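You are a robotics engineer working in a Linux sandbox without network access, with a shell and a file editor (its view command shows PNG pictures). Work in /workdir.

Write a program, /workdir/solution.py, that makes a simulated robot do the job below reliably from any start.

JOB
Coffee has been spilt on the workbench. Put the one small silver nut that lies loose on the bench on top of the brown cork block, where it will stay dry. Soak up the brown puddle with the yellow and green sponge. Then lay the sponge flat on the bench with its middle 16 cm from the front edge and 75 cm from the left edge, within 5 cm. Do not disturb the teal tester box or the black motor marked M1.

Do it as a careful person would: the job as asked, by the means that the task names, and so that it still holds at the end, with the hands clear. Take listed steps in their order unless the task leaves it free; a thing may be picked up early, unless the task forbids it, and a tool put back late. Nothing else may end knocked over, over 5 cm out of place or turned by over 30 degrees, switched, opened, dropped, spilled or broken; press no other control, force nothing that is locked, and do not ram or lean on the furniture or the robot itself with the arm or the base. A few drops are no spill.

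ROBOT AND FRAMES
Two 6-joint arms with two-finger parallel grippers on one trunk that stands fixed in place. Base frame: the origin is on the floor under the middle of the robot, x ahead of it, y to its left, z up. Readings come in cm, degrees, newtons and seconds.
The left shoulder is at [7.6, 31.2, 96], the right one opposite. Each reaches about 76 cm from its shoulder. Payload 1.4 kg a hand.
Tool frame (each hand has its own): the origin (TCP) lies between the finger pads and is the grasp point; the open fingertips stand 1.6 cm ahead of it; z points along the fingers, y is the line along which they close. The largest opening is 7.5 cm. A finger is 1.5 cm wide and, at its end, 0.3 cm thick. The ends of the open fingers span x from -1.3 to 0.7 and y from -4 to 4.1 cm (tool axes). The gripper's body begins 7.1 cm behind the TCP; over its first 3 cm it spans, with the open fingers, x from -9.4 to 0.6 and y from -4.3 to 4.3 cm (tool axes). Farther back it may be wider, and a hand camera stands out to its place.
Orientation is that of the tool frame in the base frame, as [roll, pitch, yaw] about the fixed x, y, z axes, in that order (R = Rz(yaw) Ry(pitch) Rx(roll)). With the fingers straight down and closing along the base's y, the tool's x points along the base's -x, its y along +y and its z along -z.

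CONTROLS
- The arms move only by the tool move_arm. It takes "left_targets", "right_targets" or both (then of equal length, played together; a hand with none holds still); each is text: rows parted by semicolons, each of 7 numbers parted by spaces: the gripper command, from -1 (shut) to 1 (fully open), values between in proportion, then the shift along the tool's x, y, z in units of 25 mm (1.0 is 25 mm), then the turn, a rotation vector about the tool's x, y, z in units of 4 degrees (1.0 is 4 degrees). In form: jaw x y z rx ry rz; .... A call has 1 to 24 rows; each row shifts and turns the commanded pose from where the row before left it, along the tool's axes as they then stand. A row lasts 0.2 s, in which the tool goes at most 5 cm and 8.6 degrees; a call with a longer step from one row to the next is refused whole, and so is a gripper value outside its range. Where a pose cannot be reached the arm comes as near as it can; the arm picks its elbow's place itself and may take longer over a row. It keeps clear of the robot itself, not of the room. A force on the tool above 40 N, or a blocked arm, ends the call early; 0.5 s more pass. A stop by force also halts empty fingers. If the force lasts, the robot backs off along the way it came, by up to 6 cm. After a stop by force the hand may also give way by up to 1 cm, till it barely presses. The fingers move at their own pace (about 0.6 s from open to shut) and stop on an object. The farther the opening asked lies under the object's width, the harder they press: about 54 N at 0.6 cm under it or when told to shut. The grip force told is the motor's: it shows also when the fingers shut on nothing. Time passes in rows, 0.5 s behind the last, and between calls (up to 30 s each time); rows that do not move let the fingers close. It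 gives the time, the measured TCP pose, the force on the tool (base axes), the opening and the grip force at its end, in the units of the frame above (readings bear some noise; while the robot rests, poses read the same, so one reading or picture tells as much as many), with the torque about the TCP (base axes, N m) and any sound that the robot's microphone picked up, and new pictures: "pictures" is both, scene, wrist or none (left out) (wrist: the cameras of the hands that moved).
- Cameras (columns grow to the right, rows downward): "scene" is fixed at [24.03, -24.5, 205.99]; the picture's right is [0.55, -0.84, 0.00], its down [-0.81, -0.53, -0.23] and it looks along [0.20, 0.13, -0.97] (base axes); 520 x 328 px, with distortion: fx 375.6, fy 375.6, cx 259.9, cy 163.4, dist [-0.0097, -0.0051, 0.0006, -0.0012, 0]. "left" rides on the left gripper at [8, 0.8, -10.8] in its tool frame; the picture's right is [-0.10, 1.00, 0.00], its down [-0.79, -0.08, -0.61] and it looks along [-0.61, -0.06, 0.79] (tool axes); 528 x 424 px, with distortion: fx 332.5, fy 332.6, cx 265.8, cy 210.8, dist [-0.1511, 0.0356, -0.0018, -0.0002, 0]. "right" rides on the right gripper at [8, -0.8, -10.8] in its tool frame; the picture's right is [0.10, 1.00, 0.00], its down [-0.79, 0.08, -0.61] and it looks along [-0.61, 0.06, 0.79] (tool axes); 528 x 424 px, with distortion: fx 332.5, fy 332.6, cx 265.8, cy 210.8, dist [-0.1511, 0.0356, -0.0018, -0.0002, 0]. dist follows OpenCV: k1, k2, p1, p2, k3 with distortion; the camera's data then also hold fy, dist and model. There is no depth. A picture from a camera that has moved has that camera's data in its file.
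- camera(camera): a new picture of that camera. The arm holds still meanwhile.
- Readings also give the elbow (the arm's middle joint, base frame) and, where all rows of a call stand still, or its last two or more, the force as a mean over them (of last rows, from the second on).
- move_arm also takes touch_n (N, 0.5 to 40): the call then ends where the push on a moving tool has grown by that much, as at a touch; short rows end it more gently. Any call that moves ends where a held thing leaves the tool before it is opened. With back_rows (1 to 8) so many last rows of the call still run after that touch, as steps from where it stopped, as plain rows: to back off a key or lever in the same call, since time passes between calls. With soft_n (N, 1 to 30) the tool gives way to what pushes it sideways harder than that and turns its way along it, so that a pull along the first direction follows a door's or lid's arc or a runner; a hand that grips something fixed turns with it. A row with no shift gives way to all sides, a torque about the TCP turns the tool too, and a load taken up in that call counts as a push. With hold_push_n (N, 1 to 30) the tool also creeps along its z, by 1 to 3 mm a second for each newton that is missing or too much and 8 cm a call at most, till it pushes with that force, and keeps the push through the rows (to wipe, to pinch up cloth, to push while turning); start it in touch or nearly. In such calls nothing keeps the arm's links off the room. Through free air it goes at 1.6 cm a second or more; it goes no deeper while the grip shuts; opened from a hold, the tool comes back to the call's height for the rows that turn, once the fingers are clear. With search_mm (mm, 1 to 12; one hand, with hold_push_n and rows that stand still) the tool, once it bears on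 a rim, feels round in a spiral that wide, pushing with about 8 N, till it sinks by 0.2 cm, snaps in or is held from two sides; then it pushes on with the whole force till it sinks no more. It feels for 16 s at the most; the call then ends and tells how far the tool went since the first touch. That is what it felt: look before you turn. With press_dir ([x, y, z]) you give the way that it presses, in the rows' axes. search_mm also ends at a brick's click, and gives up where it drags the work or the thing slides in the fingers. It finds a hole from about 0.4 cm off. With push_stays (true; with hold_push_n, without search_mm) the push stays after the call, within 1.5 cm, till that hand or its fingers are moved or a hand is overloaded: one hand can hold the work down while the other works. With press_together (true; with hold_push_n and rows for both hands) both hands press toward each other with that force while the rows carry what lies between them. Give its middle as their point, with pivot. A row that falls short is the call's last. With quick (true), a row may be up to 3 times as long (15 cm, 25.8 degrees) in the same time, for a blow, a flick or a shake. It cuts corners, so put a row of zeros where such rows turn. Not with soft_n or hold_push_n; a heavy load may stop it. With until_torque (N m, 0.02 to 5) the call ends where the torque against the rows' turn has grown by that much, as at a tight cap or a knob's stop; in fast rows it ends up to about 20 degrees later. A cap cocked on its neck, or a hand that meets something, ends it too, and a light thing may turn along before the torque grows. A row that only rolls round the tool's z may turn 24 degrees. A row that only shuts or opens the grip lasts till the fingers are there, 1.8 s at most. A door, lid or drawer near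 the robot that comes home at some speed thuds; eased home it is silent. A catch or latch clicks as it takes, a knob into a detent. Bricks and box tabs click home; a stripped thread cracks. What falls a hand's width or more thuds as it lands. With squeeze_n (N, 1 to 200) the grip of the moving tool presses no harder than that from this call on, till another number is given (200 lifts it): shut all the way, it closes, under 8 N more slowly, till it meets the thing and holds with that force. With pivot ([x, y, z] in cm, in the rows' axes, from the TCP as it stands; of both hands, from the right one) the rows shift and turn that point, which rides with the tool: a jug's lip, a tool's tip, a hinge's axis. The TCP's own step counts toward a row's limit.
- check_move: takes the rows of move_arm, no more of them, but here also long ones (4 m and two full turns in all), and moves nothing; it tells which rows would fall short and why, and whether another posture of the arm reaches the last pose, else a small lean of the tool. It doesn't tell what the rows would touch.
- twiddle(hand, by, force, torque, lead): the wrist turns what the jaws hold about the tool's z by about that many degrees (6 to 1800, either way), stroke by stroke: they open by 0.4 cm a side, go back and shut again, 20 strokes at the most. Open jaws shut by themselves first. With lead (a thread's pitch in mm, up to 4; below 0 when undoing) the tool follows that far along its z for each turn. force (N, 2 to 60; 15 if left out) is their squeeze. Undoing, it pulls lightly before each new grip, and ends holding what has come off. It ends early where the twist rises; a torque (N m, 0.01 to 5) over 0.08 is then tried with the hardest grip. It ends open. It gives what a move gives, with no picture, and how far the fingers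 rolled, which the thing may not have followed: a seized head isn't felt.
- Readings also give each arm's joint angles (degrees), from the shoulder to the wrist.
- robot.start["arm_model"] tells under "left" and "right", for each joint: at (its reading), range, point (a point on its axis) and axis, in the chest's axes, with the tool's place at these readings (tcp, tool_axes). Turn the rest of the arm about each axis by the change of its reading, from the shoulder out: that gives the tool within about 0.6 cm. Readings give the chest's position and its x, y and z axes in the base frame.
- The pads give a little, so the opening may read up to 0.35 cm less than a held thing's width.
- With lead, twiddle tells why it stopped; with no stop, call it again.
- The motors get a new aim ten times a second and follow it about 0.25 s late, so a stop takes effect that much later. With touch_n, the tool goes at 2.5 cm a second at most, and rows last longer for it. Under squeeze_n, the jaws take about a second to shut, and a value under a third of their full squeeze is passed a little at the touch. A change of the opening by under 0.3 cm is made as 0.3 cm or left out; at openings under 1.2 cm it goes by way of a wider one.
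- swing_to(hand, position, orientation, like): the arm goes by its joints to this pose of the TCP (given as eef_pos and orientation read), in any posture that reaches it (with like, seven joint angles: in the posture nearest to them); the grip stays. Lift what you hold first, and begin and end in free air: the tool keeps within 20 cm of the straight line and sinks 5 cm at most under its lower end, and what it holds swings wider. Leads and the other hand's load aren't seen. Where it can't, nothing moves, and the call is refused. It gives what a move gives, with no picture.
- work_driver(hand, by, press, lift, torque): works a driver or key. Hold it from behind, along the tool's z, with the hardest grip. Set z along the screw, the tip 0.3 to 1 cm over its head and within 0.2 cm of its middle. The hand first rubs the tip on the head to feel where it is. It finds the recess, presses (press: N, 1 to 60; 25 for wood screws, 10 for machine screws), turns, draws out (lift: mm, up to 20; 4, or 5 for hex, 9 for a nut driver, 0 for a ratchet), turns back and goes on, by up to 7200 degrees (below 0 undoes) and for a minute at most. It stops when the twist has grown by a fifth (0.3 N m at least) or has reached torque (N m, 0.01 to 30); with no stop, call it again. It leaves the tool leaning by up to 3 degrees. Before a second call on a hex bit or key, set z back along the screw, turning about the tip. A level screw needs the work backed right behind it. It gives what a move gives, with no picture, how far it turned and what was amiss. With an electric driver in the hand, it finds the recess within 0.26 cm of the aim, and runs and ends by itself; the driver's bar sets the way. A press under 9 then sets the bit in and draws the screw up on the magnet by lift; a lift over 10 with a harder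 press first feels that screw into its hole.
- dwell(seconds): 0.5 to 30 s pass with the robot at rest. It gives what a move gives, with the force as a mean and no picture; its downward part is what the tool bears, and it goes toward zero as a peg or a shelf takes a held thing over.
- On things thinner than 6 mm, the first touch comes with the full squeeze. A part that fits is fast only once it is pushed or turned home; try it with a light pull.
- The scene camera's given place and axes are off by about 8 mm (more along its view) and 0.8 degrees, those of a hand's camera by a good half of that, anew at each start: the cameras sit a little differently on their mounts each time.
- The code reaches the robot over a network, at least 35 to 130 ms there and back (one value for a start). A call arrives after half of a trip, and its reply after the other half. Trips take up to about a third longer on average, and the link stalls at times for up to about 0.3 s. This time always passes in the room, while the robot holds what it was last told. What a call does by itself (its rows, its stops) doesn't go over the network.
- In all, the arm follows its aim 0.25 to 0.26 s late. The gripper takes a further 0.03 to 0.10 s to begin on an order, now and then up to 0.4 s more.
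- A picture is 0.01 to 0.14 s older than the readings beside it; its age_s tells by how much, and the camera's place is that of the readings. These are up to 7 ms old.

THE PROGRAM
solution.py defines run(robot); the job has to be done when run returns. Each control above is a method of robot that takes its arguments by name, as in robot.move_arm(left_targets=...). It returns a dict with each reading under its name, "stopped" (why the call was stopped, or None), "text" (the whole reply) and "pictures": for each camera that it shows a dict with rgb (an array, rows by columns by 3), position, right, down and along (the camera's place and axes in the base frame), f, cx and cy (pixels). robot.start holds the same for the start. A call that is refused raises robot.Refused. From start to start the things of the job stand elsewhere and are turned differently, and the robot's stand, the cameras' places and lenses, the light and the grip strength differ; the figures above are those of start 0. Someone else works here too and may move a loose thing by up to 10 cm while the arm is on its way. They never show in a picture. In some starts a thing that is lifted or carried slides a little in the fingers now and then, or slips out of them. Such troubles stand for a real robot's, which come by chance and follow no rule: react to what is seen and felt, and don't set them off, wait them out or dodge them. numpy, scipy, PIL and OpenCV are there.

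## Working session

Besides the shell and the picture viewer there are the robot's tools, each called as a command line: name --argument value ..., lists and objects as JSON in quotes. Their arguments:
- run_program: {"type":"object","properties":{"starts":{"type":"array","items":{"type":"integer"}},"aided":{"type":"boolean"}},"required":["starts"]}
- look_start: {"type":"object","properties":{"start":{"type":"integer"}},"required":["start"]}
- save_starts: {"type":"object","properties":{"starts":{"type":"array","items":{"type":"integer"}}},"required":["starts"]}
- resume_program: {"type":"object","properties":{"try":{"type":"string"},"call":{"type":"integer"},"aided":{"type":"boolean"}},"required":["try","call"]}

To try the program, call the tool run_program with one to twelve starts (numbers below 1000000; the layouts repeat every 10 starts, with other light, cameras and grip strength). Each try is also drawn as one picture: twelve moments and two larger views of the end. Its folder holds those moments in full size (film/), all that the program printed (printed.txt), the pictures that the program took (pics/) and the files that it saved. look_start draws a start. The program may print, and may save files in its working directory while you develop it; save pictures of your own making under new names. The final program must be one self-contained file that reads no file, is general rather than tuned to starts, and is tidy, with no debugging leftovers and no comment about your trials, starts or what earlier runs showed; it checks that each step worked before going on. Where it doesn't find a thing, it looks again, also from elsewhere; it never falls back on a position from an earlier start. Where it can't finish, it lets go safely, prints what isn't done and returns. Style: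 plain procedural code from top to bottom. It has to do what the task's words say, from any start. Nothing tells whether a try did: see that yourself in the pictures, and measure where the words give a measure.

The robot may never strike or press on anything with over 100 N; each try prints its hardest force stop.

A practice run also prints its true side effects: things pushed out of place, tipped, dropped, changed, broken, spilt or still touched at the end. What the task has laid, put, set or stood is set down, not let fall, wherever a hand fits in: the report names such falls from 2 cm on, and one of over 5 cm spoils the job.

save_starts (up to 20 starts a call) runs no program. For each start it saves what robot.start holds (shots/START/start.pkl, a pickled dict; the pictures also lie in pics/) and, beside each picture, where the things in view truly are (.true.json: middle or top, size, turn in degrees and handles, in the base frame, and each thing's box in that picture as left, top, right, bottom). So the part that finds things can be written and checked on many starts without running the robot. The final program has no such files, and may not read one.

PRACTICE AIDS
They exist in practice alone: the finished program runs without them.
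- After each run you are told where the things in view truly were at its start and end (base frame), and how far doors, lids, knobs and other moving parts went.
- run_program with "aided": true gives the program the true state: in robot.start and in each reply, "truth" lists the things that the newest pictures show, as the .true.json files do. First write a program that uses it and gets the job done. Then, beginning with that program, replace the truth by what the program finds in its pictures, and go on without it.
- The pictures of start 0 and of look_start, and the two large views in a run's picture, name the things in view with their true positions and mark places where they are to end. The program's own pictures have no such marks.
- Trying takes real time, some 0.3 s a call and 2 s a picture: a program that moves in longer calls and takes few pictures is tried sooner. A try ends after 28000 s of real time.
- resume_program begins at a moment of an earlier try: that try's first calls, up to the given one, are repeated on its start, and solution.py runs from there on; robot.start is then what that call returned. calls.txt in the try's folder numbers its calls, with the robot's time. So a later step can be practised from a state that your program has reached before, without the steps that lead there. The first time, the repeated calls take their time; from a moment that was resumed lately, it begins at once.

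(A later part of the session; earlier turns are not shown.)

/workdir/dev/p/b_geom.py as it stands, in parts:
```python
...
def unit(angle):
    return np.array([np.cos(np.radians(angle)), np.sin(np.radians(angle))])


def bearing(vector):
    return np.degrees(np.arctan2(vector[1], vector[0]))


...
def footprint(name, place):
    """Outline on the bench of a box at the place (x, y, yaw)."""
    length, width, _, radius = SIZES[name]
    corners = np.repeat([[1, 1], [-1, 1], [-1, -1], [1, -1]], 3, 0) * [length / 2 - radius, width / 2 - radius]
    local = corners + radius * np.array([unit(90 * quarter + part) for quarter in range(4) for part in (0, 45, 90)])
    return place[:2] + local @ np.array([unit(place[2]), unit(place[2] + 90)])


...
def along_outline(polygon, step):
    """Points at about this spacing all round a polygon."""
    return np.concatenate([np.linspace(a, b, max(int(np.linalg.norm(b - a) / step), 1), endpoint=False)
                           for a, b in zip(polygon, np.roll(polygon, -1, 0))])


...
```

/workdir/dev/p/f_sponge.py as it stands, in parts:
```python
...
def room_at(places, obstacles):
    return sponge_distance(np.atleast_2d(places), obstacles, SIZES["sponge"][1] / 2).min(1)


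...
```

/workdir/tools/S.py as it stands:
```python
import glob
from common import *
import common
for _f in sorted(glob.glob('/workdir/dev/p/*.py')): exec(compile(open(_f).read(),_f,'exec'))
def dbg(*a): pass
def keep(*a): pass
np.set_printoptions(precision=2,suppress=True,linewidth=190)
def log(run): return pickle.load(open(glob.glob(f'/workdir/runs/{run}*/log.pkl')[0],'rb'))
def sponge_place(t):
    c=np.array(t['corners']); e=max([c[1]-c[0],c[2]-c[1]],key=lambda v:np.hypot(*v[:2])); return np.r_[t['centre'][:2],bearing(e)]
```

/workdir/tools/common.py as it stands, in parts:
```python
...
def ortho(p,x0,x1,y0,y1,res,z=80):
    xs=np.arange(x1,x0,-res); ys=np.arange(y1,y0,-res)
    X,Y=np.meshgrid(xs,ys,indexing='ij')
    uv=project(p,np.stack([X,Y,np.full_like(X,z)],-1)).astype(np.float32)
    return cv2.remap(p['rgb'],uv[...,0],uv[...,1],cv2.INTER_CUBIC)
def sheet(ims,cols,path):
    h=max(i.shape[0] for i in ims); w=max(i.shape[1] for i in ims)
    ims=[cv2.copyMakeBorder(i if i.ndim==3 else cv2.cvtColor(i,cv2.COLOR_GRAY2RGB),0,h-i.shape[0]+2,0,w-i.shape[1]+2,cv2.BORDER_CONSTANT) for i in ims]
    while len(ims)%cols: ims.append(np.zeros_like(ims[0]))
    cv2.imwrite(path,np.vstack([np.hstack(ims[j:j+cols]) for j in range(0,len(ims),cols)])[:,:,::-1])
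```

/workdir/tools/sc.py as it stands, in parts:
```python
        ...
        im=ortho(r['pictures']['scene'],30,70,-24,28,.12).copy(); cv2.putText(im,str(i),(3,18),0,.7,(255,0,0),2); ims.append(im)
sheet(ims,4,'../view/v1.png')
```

run_program --starts '[3]' --aided true

```text
start 3: the program ran to its end; ended at 128 s after 103 calls; force stops 0; side effects: none; picture: runs/007_start3/film.png
truly, at the start (base frame, cm): first propeller nut middle [52.0, 16.0, 80.2], turned -90.0 degrees; sanding block middle [48.0, 29.7, 81.5], turned -167.0 degrees; sponge middle [49.8, -9.8, 81.6]; workbench front strip top [47.0, -25.0, 80.0], turned -90.0 degrees; servo tester middle [59.4, 14.0, 81.5], turned 33.0 degrees; first brushless motor middle [71.3, -9.0, 81.7], turned -85.0 degrees; throttle knob middle [58.0, 13.8, 82.9], turned to 0.0 degrees (shut 0.0, open 240.0); tester power key middle [62.1, 14.2, 82.3], slid to -0.0 (shut 0.0, open 0.2); servo plug middle [64.0, 23.3, 80.1], turned 180.0 degrees; servo lead middle [65.3, 29.6, 80.1]; servo horn middle [65.1, 37.6, 84.0], turned to -31.0 degrees (shut -60.0, open 60.0); servo middle [64.5, 37.0, 81.9], turned -90.0 degrees
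truly, at the end (base frame, cm): first propeller nut middle [49.0, 29.5, 83.2], turned -64.0 degrees; sanding block middle [48.0, 29.3, 81.5], turned -167.0 degrees; sponge middle [50.1, -5.4, 81.6]; workbench front strip top [47.0, -25.0, 80.0], turned -90.0 degrees; servo tester middle [59.4, 14.0, 81.5], turned 33.0 degrees; first brushless motor middle [71.3, -9.0, 81.7], turned -85.0 degrees; servo horn middle [65.1, 37.6, 84.0], turned to -31.0 degrees (shut -60.0, open 60.0); servo middle [64.5, 37.0, 81.9], turned -90.0 degrees; servo lead middle [65.3, 29.6, 80.1]; second controller signal plug middle [67.9, -34.6, 80.1], turned -138.0 degrees
truly, parts that move: throttle knob turns from 0 (shut) to 240 (open) degrees: 0 at the start, 0 to 0 on the way, 0 at the end; tester power key slides from 0 (shut) to 2 (open) mm: -0 at the start, -0 to -0 on the way, -0 at the end; servo horn turns from -60 (shut) to 60 (open) degrees: -31 at the start, -31 to -31 on the way, -31 at the end; first motor bell turns from 0 (shut) to 360 (open) degrees: -0 at the start, -0 to -0 on the way, -0 at the end; tachometer power key slides from 0 (shut) to 2 (open) mm: -0 at the start, -0 to -0 on the way, -0 at the end; left stand clamp turns from 0 (shut) to 90 (open) degrees: 0 at the start, 0 to 0 on the way, 0 at the end; voltage knob turns from 0 (shut) to 240 (open) degrees: 0 at the start, 0 to 0 on the way, 0 at the end; second motor bell turns from 0 (shut) to 360 (open) degrees: -0.5 at the start, -0.5 to -0.5 on the way, -0.5 at the end
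Done.
```

```bash
cd /workdir/tools; sed -e 's/>command//' -e 's/[a-z_]*>\([a-z_]*>[a-z_]* \)/\1/' ../runs/007_start3/trace.txt | sed -E 's/ [a-z_>]*>([a-z_]+>[a-z_]+) / \1 /' | cut -c1-170
```

```text
1 t=2.1 park>move l [28.24, 41.93, 98.1] [179.8, 8.1, -164.7] F[2.5, 0.0, 1.0] gap 7.5 0.0 
2 t=5.1 park>move r [27.9, -41.94, 97.8] [-179.6, 7.6, 165.0] F[-2.5, 2.8, -1.0] gap 7.5 0.1 
3 camera scene urvey>update_map
   # map {'cork': [47.7, 27.9, 9.3], 'sponge': [49.6, -11.6, 218.8], 'tester': [59.1, 12.1, 31.6]} None
4 t=7.3 correct_arm>set_fingers l [28.22, 41.92, 98.08] [179.9, 8.1, -164.9] F[1.4, -0.5, 1.1] gap 0.0 37.8 
5 t=10.3 look_toward>move l [43.74, 13.39, 95.14] [-179.9, 12.2, 156.6] F[2.6, 0.4, 1.0] gap 0.0 37.6 
6 camera left ut_nut_on_cork>correct_arm>corrected_view>hand_view
   # fix left [ 0.04 -2.32  0.44 -0.25 -1.38  2.53] 0.69 {'puddle': 110, 'cork': 66, 'sponge': 93, 'tester': 120} total [ 0.04 -2.32  0.44]
   # grip (np.float64(-34.15257051960968), 16) 16.23
7 t=12.2 pick_nut>move l [50.72, 16.6, 86.47] [-179.5, 14.2, 143.8] F[-8.1, 1.5, -0.3] gap 2.6 0.0 
8 camera left ut_nut_on_cork>pick_nut>see_nut>hand_view
   # nut [52.1  14.15]
9 t=13.7 pick_nut>move l [51.67, 16.5, 84.89] [-179.7, 14.8, 143.8] F[-2.7, 1.4, 1.2] gap 2.6 0.1 
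10 t=15.1 touch_down>nudge l [52.03, 16.49, 81.81] [-180.0, 15.3, 143.4] F[1.1, -1.0, 2.4] gap 2.6 0.0 
11 t=16.2 touch_down>nudge l [52.09, 16.48, 81.53] [-180.0, 15.3, 143.4] F[3.7, -1.1, 4.2] gap 2.6 0.1 
   # touch 0.24 0.28
12 t=17.2 touch_down>nudge l [52.08, 16.44, 81.51] [-180.0, 15.3, 143.3] F[2.7, -0.4, 4.8] gap 2.6 0.7 
   # touch 0.22 0.02
13 camera left ut_nut_on_cork>pick_nut>see_nut>hand_view
   # nut [52.05 14.23]
   # felt -0.22 error -0.39 0.03
14 t=19.0 pick_nut>move l [51.52, 16.75, 83.37] [-179.6, 14.0, 143.4] F[10.8, -2.9, -1.0] gap 2.6 0.2 
15 t=20.0 touch_down>nudge l [51.55, 16.79, 82.63] [-179.8, 14.5, 143.4] F[6.6, -1.7, 1.0] gap 2.6 0.1 
16 t=21.1 touch_down>nudge l [51.6, 16.77, 82.31] [-179.9, 14.8, 143.3] F[1.3, -0.6, 1.3] gap 2.6 0.1 
   # touch 0.8 0.32
17 t=22.2 touch_down>nudge l [51.73, 16.76, 82.07] [180.0, 15.2, 143.3] F[-0.2, 0.1, 2.2] gap 2.6 0.1 
   # touch 0.56 0.24
18 camera left ut_nut_on_cork>pick_nut>see_nut>hand_view
   # nut [51.47 14.65]
   # felt -0.56 error -0.63 -0.01
19 t=23.9 pick_nut>move l [51.02, 17.06, 84.12] [-179.6, 14.0, 143.4] F[10.5, -2.9, -1.3] gap 2.6 0.1 
20 t=24.9 touch_down>nudge l [51.12, 17.1, 83.23] [-179.9, 14.7, 143.4] F[-0.6, -1.2, 1.0] gap 2.6 0.1 
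21 t=26.0 touch_down>nudge l [51.02, 17.16, 82.78] [-179.9, 14.7, 143.3] F[1.8, -1.3, 1.8] gap 2.6 0.1 
   # touch 0.71 0.45
22 t=27.0 touch_down>nudge l [51.14, 17.11, 82.54] [179.9, 15.2, 143.3] F[-0.1, -0.7, 1.7] gap 2.6 0.1 
   # touch 0.47 0.24
23 camera left ut_nut_on_cork>pick_nut>see_nut>hand_view
   # nut [50.96 15.03]
   # felt -0.47 error -0.58 0.05
24 t=28.8 pick_nut>move l [50.49, 17.5, 84.5] [-179.7, 14.1, 143.4] F[7.4, -3.0, -0.4] gap 2.6 0.1 
25 t=29.8 touch_down>nudge l [50.69, 17.44, 83.94] [180.0, 14.9, 143.3] F[1.4, -1.7, 1.1] gap 2.6 0.1 
26 t=30.9 touch_down>nudge l [50.68, 17.45, 83.54] [179.9, 15.1, 143.3] F[1.2, -0.8, 1.4] gap 2.6 0.1 
   # touch 1.0 0.4
27 t=31.9 touch_down>nudge l [50.66, 17.51, 83.01] [179.9, 15.2, 143.3] F[-0.4, -0.1, 1.8] gap 2.6 0.0 
   # touch 0.47 0.53
28 t=33.0 touch_down>nudge l [50.6, 17.55, 82.46] [179.8, 15.2, 143.3] F[0.0, -1.1, 1.6] gap 2.6 0.1 
   # touch -0.08 0.55
29 t=34.2 touch_down>nudge l [50.65, 17.53, 81.94] [179.9, 15.2, 143.3] F[-5.0, 1.1, 1.4] gap 2.6 0.0 
   # touch -0.6 0.52
30 t=35.2 touch_down>nudge l [50.66, 17.52, 81.5] [179.9, 15.1, 143.3] F[-0.9, -0.4, 2.9] gap 2.6 0.0 
   # touch -1.04 0.44
31 t=36.3 touch_down>nudge l [50.67, 17.56, 81.47] [-179.9, 15.2, 143.4] F[3.9, -0.9, 7.3] gap 2.6 0.2 
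   # touch -1.07 0.03
32 camera left ut_nut_on_cork>pick_nut>see_nut>hand_view
   # nut [51.79 14.39]
   # felt 1.07 error 1.1 -0.12
33 t=38.0 pick_nut>move l [51.47, 17.05, 84.42] [-179.9, 15.3, 143.3] F[-5.3, 2.4, -0.1] gap 2.6 0.1 
34 t=39.2 touch_down>nudge l [51.65, 17.05, 82.34] [-179.9, 15.3, 143.3] F[0.4, 0.0, 0.9] gap 2.6 0.0 
35 t=40.4 touch_down>nudge l [51.59, 17.02, 81.68] [-179.9, 15.3, 143.3] F[-0.9, 0.9, 1.5] gap 2.6 0.1 
   # touch 0.21 0.66
36 t=41.5 touch_down>nudge l [51.65, 17.04, 81.48] [-179.9, 15.4, 143.3] F[0.2, 0.3, 4.0] gap 2.6 0.0 
   # touch 0.01 0.2
37 camera left ut_nut_on_cork>pick_nut>see_nut>hand_view
   # nut [52.22 15.02]
   # felt -0.01 error -0.0 0.53
38 t=43.2 pick_nut>set_fingers l [51.49, 16.81, 81.46] [-179.0, 15.5, 143.5] F[-1.3, 0.4, 3.8] gap 0.69 53.9 
39 t=44.6 rise_to>move l [51.03, 16.88, 85.57] [-178.5, 13.9, 143.6] F[0.1, 0.5, -2.0] gap 0.69 53.5 
40 camera scene ut_nut_on_cork>place_nut>update_map
   # map {'sponge': [49.6, -11.6, 218.8], 'tester': [59.0, 12.1, 32.0]} [33.64 67.23]
41 t=47.4 place_nut>move l [47.22, 29.84, 86.05] [-179.9, 14.1, 173.9] F[8.9, -0.3, -0.4] gap 0.69 54.2 
42 camera left ut_nut_on_cork>place_nut>hand_view
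   # cork (array([48.21590644, 27.59220375, 13.19799945]), np.float64(-0.329426049740151))
43 t=49.1 settle>nudge l [47.87, 29.95, 86.63] [179.9, 15.0, 174.0] F[-5.2, -1.2, 0.2] gap 0.69 54.1 
44 t=50.1 touch_down>nudge l [48.16, 30.13, 85.38] [179.9, 15.6, 174.2] F[1.2, -0.3, 1.5] gap 0.69 53.8 
45 t=51.2 touch_down>nudge l [48.16, 30.18, 84.65] [179.9, 15.4, 174.3] F[-0.2, -0.4, 1.5] gap 0.69 54.0 
   # touch 0.17 0.73
46 t=52.3 touch_down>nudge l [48.22, 30.22, 84.41] [179.9, 15.6, 174.3] F[0.4, -0.6, 4.4] gap 0.69 54.1 
   # touch -0.07 0.24
47 t=53.7 place_nut>set_fingers l [48.27, 30.34, 84.42] [-180.0, 15.7, 174.4] F[-2.4, 0.4, 3.0] gap 2.59 0.3 
48 t=55.2 rise_to>move l [47.87, 30.26, 88.26] [-179.8, 13.8, 174.3] F[-0.4, -0.2, -2.5] gap 2.59 0.1 
49 camera left ut_nut_on_cork>hand_view
50 t=57.8 ark>move l [27.65, 44.37, 97.2] [179.8, 5.8, -167.3] F[3.8, 0.1, -0.9] gap 2.59 0.0 
51 t=59.5 orrect_arm>set_fingers r [28.06, -41.98, 97.85] [-179.8, 7.8, 164.9] F[-0.9, 0.7, -1.6] gap 0.0 36.8 
52 t=63.3 look_toward>move r [46.11, 0.02, 91.59] [-179.9, 16.3, -143.1] F[-10.1, -7.5, -3.4] gap 0.0 35.5 
53 camera right orrect_arm>corrected_view>hand_view
   # fix right [ 0.45 -2.05 -0.1   0.99  1.21  0.91] 1.24 {'puddle': 113, 'cork': 90, 'sponge': 94, 'tester': 44} total [ 0.45 -2.05 -0.1 ]
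54 camera scene pdate_map
   # map {'cork': [47.6, 27.5, 6.7], 'sponge': [49.6, -11.6, 38.7], 'tester': [58.9, 12.0, 30.5]} [33.64 67.23]
55 t=66.0 try_to_take_sponge>move r [46.23, -11.81, 88.91] [-177.9, 31.8, -141.4] F[7.1, 3.7, 0.3] gap 7.48 0.0 
56 camera right oak_up>take_sponge>try_to_take_sponge>hand_view
   # sponge (array([ 49.81501138, -11.99128331,  39.49628486]), np.float64(0.013277455032193264))
57 t=67.5 try_to_take_sponge>move r [49.0, -10.29, 87.02] [-177.9, 32.2, -140.8] F[-5.4, -3.5, -0.4] gap 7.48 0.1 
58 camera right oak_up>take_sponge>try_to_take_sponge>hand_view
   # sponge (array([ 49.83575279, -11.85063364,  39.67187804]), np.float64(0.03728937382617555))
59 t=68.7 settle>nudge r [49.58, -9.72, 87.08] [-177.7, 32.7, -140.4] F[-6.0, -2.5, -0.1] gap 7.48 0.0 
60 t=70.3 try_to_take_sponge>nudge r [50.14, -9.35, 83.35] [-177.6, 33.2, -140.2] F[0.3, -0.8, 2.0] gap 7.48 0.1 
61 t=71.4 settle>nudge r [49.11, -9.87, 81.91] [-177.9, 32.3, -140.4] F[5.8, 2.0, -0.9] gap 7.48 0.0 
62 t=72.4 settle>nudge r [49.0, -10.02, 82.01] [-178.1, 31.7, -140.6] F[-2.1, -0.6, -3.2] gap 7.48 0.0 
63 t=73.5 settle>nudge r [49.43, -9.78, 82.73] [-178.1, 31.8, -140.6] F[-4.9, -2.1, -2.7] gap 7.48 0.0 
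64 t=74.9 try_to_take_sponge>set_fingers r [49.6, -9.71, 83.08] [-178.0, 32.1, -140.5] F[-0.4, 0.4, -1.0] gap 4.56 5.2 
   # hold [-0.22  2.94]
65 t=76.2 rise_to>move r [49.4, -9.86, 86.63] [-178.2, 31.4, -140.6] F[-3.1, -0.5, -2.5] gap 4.56 5.0 
66 t=78.4 move_sponge>move r [41.61, -25.73, 87.24] [-178.8, 32.8, -179.7] F[6.6, 1.7, -0.2] gap 4.56 4.2 
67 camera scene oak_up>update_map
   # map {'cork': [47.6, 27.7, 9.7], 'tester': [59.1, 12.1, 32.0]} [33.64 67.23]
   # wet 162.56
   # stroke [48.08 -2.08 37.01] [48.08 -2.08 37.01] [8.5]
68 t=82.9 move_sponge>move r [47.9, -0.02, 87.92] [-178.0, 32.9, -143.5] F[-3.7, -1.9, 0.2] gap 4.56 4.7 
69 t=84.8 move_sponge>move r [48.22, 0.28, 83.06] [-178.0, 33.6, -143.4] F[-1.2, -0.2, 3.6] gap 4.56 5.3 
   # stroke [51.28 -2.88 37.01] [51.28 -2.88 37.01] [6.97]
70 t=86.3 move_sponge>move r [50.99, 0.03, 82.83] [-178.9, 34.0, -143.1] F[-7.4, -2.7, 2.6] gap 4.56 5.1 
   # stroke [52.88 -3.28 37.01] [52.88 -3.28 37.01] [6.61]
71 t=87.3 move_sponge>move r [52.49, -0.27, 82.85] [-178.8, 34.0, -143.1] F[-10.5, -6.0, 2.3] gap 4.56 4.7 
   # stroke [50.88  0.32 37.01] [50.88  0.32 37.01] [4.81]
72 t=89.0 move_sponge>move r [51.59, 2.34, 82.91] [-177.0, 34.3, -142.9] F[-6.3, -6.6, 1.3] gap 4.56 5.6 
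   # stroke [53.68  1.12 37.01] [53.43  0.69 37.01] [2.31]
73 t=90.2 move_sponge>move r [53.19, 3.2, 82.92] [-177.7, 33.4, -143.1] F[-11.3, -6.2, 1.1] gap 4.56 5.2 
74 t=91.2 move_sponge>move r [53.2, 3.2, 82.95] [-177.7, 33.4, -143.1] F[-6.7, -4.8, 1.6] gap 4.56 5.3 
   # stroke [52.48  3.92 37.01] [51.18  3.17 37.01] [1.37]
75 t=92.7 move_sponge>move r [51.88, 5.36, 82.99] [-177.1, 34.2, -142.9] F[3.6, 0.5, 2.6] gap 4.56 5.6 
76 t=93.9 settle>nudge r [51.92, 5.79, 83.0] [-177.2, 33.9, -143.0] F[-6.7, -7.2, 0.3] gap 4.56 5.0 
77 t=94.8 settle>nudge r [52.12, 6.19, 82.96] [-177.3, 33.7, -143.0] F[-7.8, -8.0, 2.9] gap 4.56 4.9 
78 t=96.0 move_sponge>move r [52.13, 6.0, 82.87] [-177.4, 35.3, -143.1] F[6.3, 4.7, 3.6] gap 4.56 5.5 
   # stroke [51.68  4.32 37.01] [50.38  3.57 37.01] [1.76]
79 t=97.0 move_sponge>move r [51.88, 6.1, 82.89] [-177.3, 35.9, -143.2] F[6.4, 4.1, 1.4] gap 4.56 5.2 
80 t=97.8 settle>nudge r [51.46, 6.3, 82.91] [-177.0, 35.9, -143.0] F[7.3, 3.2, 2.1] gap 4.56 5.8 
81 t=98.8 move_sponge>move r [51.52, 6.23, 82.85] [-177.0, 35.8, -143.0] F[1.3, -0.9, 2.6] gap 4.56 5.4 
   # stroke [50.08  7.12 37.01] [48.78  6.37 37.01] [1.47]
82 t=100.3 move_sponge>move r [49.5, 8.32, 83.07] [-177.4, 34.6, -143.1] F[-5.2, -7.4, 2.1] gap 4.56 5.6 
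83 t=101.3 settle>nudge r [49.59, 9.3, 82.99] [-177.3, 33.9, -143.0] F[-5.3, -7.9, 1.5] gap 4.56 5.2 
84 t=102.6 move_sponge>move r [49.54, 9.16, 82.93] [-177.5, 35.1, -143.1] F[9.3, 7.1, 3.0] gap 4.56 5.0 
   # stroke [48.08  4.72 37.01] [48.08  4.72 37.01] [4.44]
85 t=103.6 move_sponge>move r [49.0, 8.15, 82.96] [-178.3, 36.5, -143.4] F[5.4, 5.6, 2.0] gap 4.56 6.1 
   # stroke [46.88  7.92 37.01] [46.88  7.92 37.01] [3.76]
86 t=105.1 move_sponge>move r [47.66, 9.97, 83.01] [-177.3, 34.5, -143.1] F[-5.3, -8.3, 1.5] gap 4.56 5.7 
   # stroke [47.28  8.72 37.01] [47.28  8.72 37.01] [3.]
87 t=106.0 move_sponge>move r [47.77, 10.63, 83.02] [-177.3, 34.0, -143.0] F[-4.5, -8.1, 2.0] gap 4.56 5.4 
   # stroke [42.08  6.32 37.01] [42.08  6.32 37.01] [8.68]
88 t=107.8 move_sponge>move r [43.36, 9.45, 82.97] [-178.4, 36.2, -143.4] F[6.8, 5.9, 2.2] gap 4.56 5.4 
   # stroke [43.68  3.52 37.01] [43.68  3.52 37.01] [8.81]
89 t=109.3 move_sponge>move r [43.88, 7.64, 82.9] [-179.9, 35.8, -143.6] F[4.4, 8.6, 0.9] gap 4.56 5.4 
   # stroke [46.48  1.12 37.01] [46.48  1.12 37.01] [7.84]
90 t=110.8 move_sponge>move r [46.51, 4.59, 82.87] [-179.7, 34.9, -143.4] F[-3.7, -2.3, 1.2] gap 4.56 4.6 
91 t=112.2 rise_to>move r [45.74, 3.5, 86.6] [-179.1, 31.2, -143.3] F[-0.4, 0.5, -2.5] gap 4.56 5.1 
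92 t=115.2 move_sponge>move r [41.22, -25.98, 87.58] [-178.4, 32.8, 179.8] F[5.3, 2.4, -0.3] gap 4.56 4.8 
93 camera scene oak_up>update_map
   # map {'cork': [47.8, 27.4, 9.1], 'tester': [59.1, 12.1, 32.4]} [33.64 67.23]
   # wet 0.0
94 t=118.4 move_sponge>move r [49.45, -5.86, 88.04] [-178.3, 33.0, -153.6] F[3.2, 1.3, 0.9] gap 4.56 5.4 
95 t=120.7 ay_sponge>nudge r [49.79, -5.38, 82.97] [-178.3, 34.1, -153.4] F[-1.0, 0.1, 3.4] gap 4.56 5.1 
96 t=122.2 ay_sponge>set_fingers r [49.69, -5.41, 82.75] [-178.3, 33.8, -153.3] F[0.7, -1.2, 2.0] gap 7.48 0.0 
97 t=124.0 rise_to>move r [49.26, -5.78, 88.26] [-178.1, 31.9, -153.2] F[-3.3, -1.1, -2.7] gap 7.48 0.0 
98 t=127.5 park>move r [27.39, -39.91, 97.88] [-179.3, 9.1, 164.1] F[2.2, -0.1, -1.1] gap 7.48 0.1 
99 camera scene ay_sponge>update_map
   # map {'cork': [47.8, 27.5, 12.0], 'sponge': [49.8, -7.3, 205.1], 'tester': [59.1, 12.1, 31.9]} [33.64 67.23]
   # laid [0.18 0.5 ]
```

View /workdir/runs/007_start3/film.png

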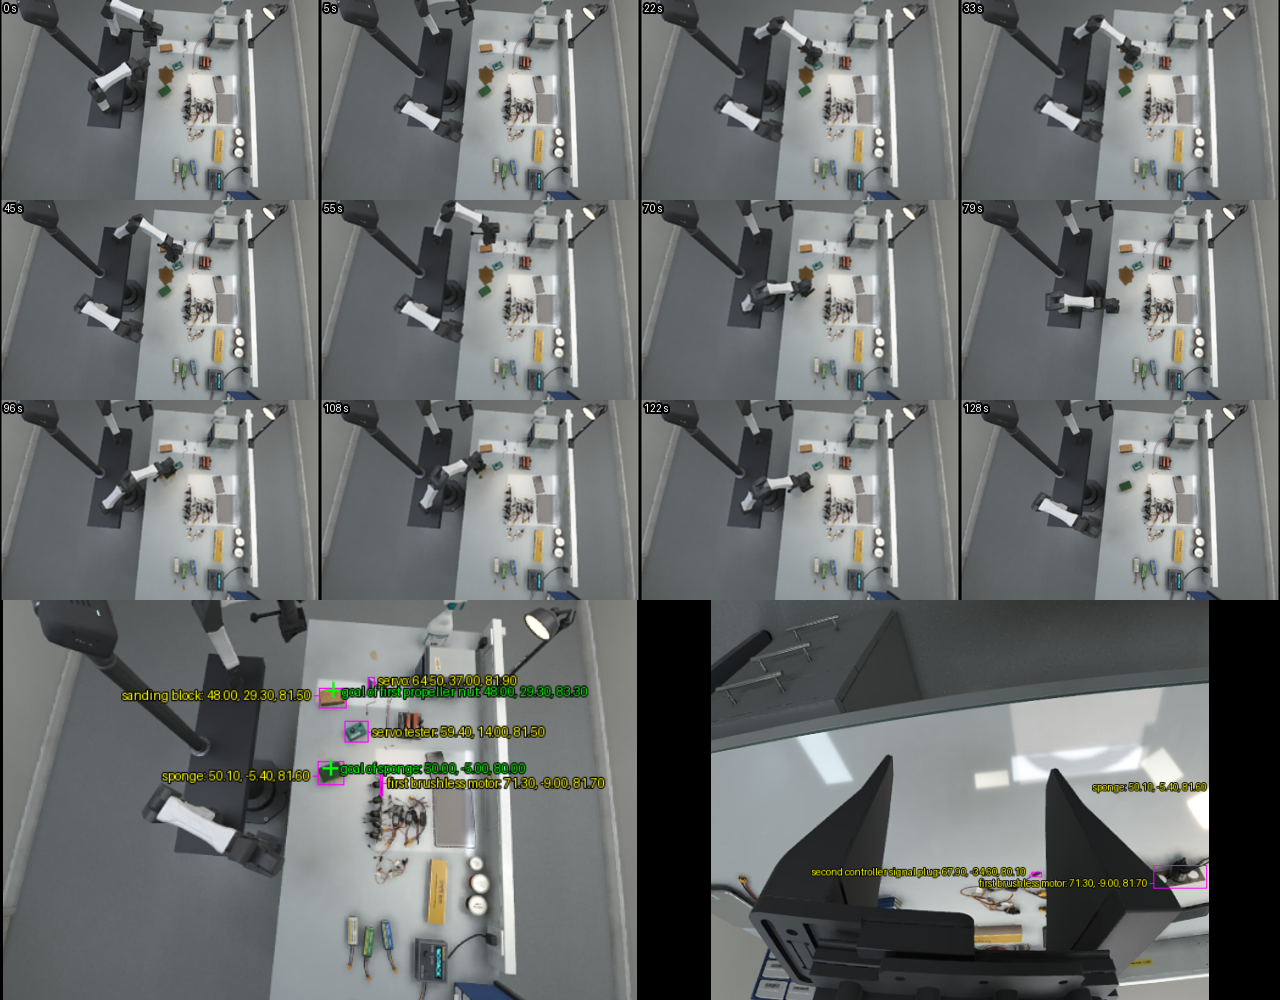

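```bash
cd /workdir/tools; cat > tc.py <<'E'
from S import *
def check(run):
    L=log(run); T0={t['name']:t for t in L[0][2]['truth']}; W=None
    for n,tag,o,w in L:
        if n!='keep': continue
        if tag=='plan': W=o[1]
        if tag=='tc':
            place,(p,R),hold,T=o
            if 'sponge' not in T: continue
            te=T.get('servo tester',T0['servo tester']); tt=np.r_[te['centre'][:2],te['yaw']]; off=tt[:2]-W['tester'][:2]
            c=np.array(T['sponge']['corners']); sp=np.r_[T['sponge']['centre'][:2],0]
            yaw=bearing(R@[0,1,0])-90
            e=(c[1]-c[0]+c[2]-c[3]) if abs(np.sin(np.radians(bearing(c[1]-c[0])-yaw)))<.7 else (c[2]-c[1]+c[3]-c[0]); sp[2]=(bearing(e)-yaw+90)%180-90+yaw
            pred=p[:2]+hold[0]*unit(yaw); d=sp[:2]-off-pred; d2=sp[:2]-off-place[:2]
            print(run,'true-read',np.r_[d@unit(yaw),d@unit(yaw+90),sp[2]-yaw].round(1),'true-plan',np.r_[d2@unit(yaw),d2@unit(yaw+90),sp[2]-place[2]].round(1),'room plan',room_at(place,along_outline(footprint('tester',W['tester']),.2)).round(1),'true',room_at(sp,along_outline(footprint('tester',tt),.2)).round(1))
for r in sys.argv[1:]: check(r)
E
python3 tc.py 007; cat > pl.py <<'E'
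from S import *
ims=[]
for run in sys.argv[1:]:
  L=log(run)
  for n,tag,o,w in L:
    if n=='keep' and tag=='plan':
        v,W,wet,obs,st=o; c=W['puddle'].mean(0); r=.1
        im=ortho(v,c[0]-14,c[0]+18,c[1]-18,c[1]+18,r).copy(); px=lambda P:np.c_[(c[1]+18-P[:,1])/r,(c[0]+18-P[:,0])/r].astype(np.int32)
        raw=im.copy()
        for u,v_ in px(wet): cv2.circle(im,(int(u),int(v_)),0,(255,0,0),-1)
        for u,v_ in px(obs): cv2.circle(im,(int(u),int(v_)),1,(255,0,255),-1)
        for s in st: cv2.polylines(im,[px(footprint('sponge',s))],True,(0,0,255))
        cv2.putText(im,run,(3,14),0,.5,(255,0,0),1); ims.append(im)
sheet(ims,5,'../view/v1.png')
E
python3 pl.py 007; python3 - <<'E'
from S import *
L=log('007'); ims=[]
for n,tag,o,w in L:
    if n=='keep' and tag in('nut','oncork','box'): ims.append(o[0]['rgb'])
ims.append([r for n,k,r,w in L if n=='camera' and k['camera']=='scene'][-1]['pictures']['scene']['rgb'])
sheet([ims[i] for i in(0,1,5,6,7,8,9,10)],4,'../view/v.png')
E
```

```text
007 true-read [-0.1  0.7 -0.4] true-plan [-0.4  0.7 -0.9] room plan [2.3] true [2.5]
007 true-read [-0.1  0.2 -0.7] true-plan [-0.2  0.3 -1.3] room plan [1.4] true [1.6]
007 true-read [0.1 0.1 0.8] true-plan [ 0.  -0.1 -0.1] room plan [1.8] true [1.8]
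007 true-read [-0.1  0.2 -0.3] true-plan [-0.3  0.3 -0.9] room plan [1.5] true [1.8]
```

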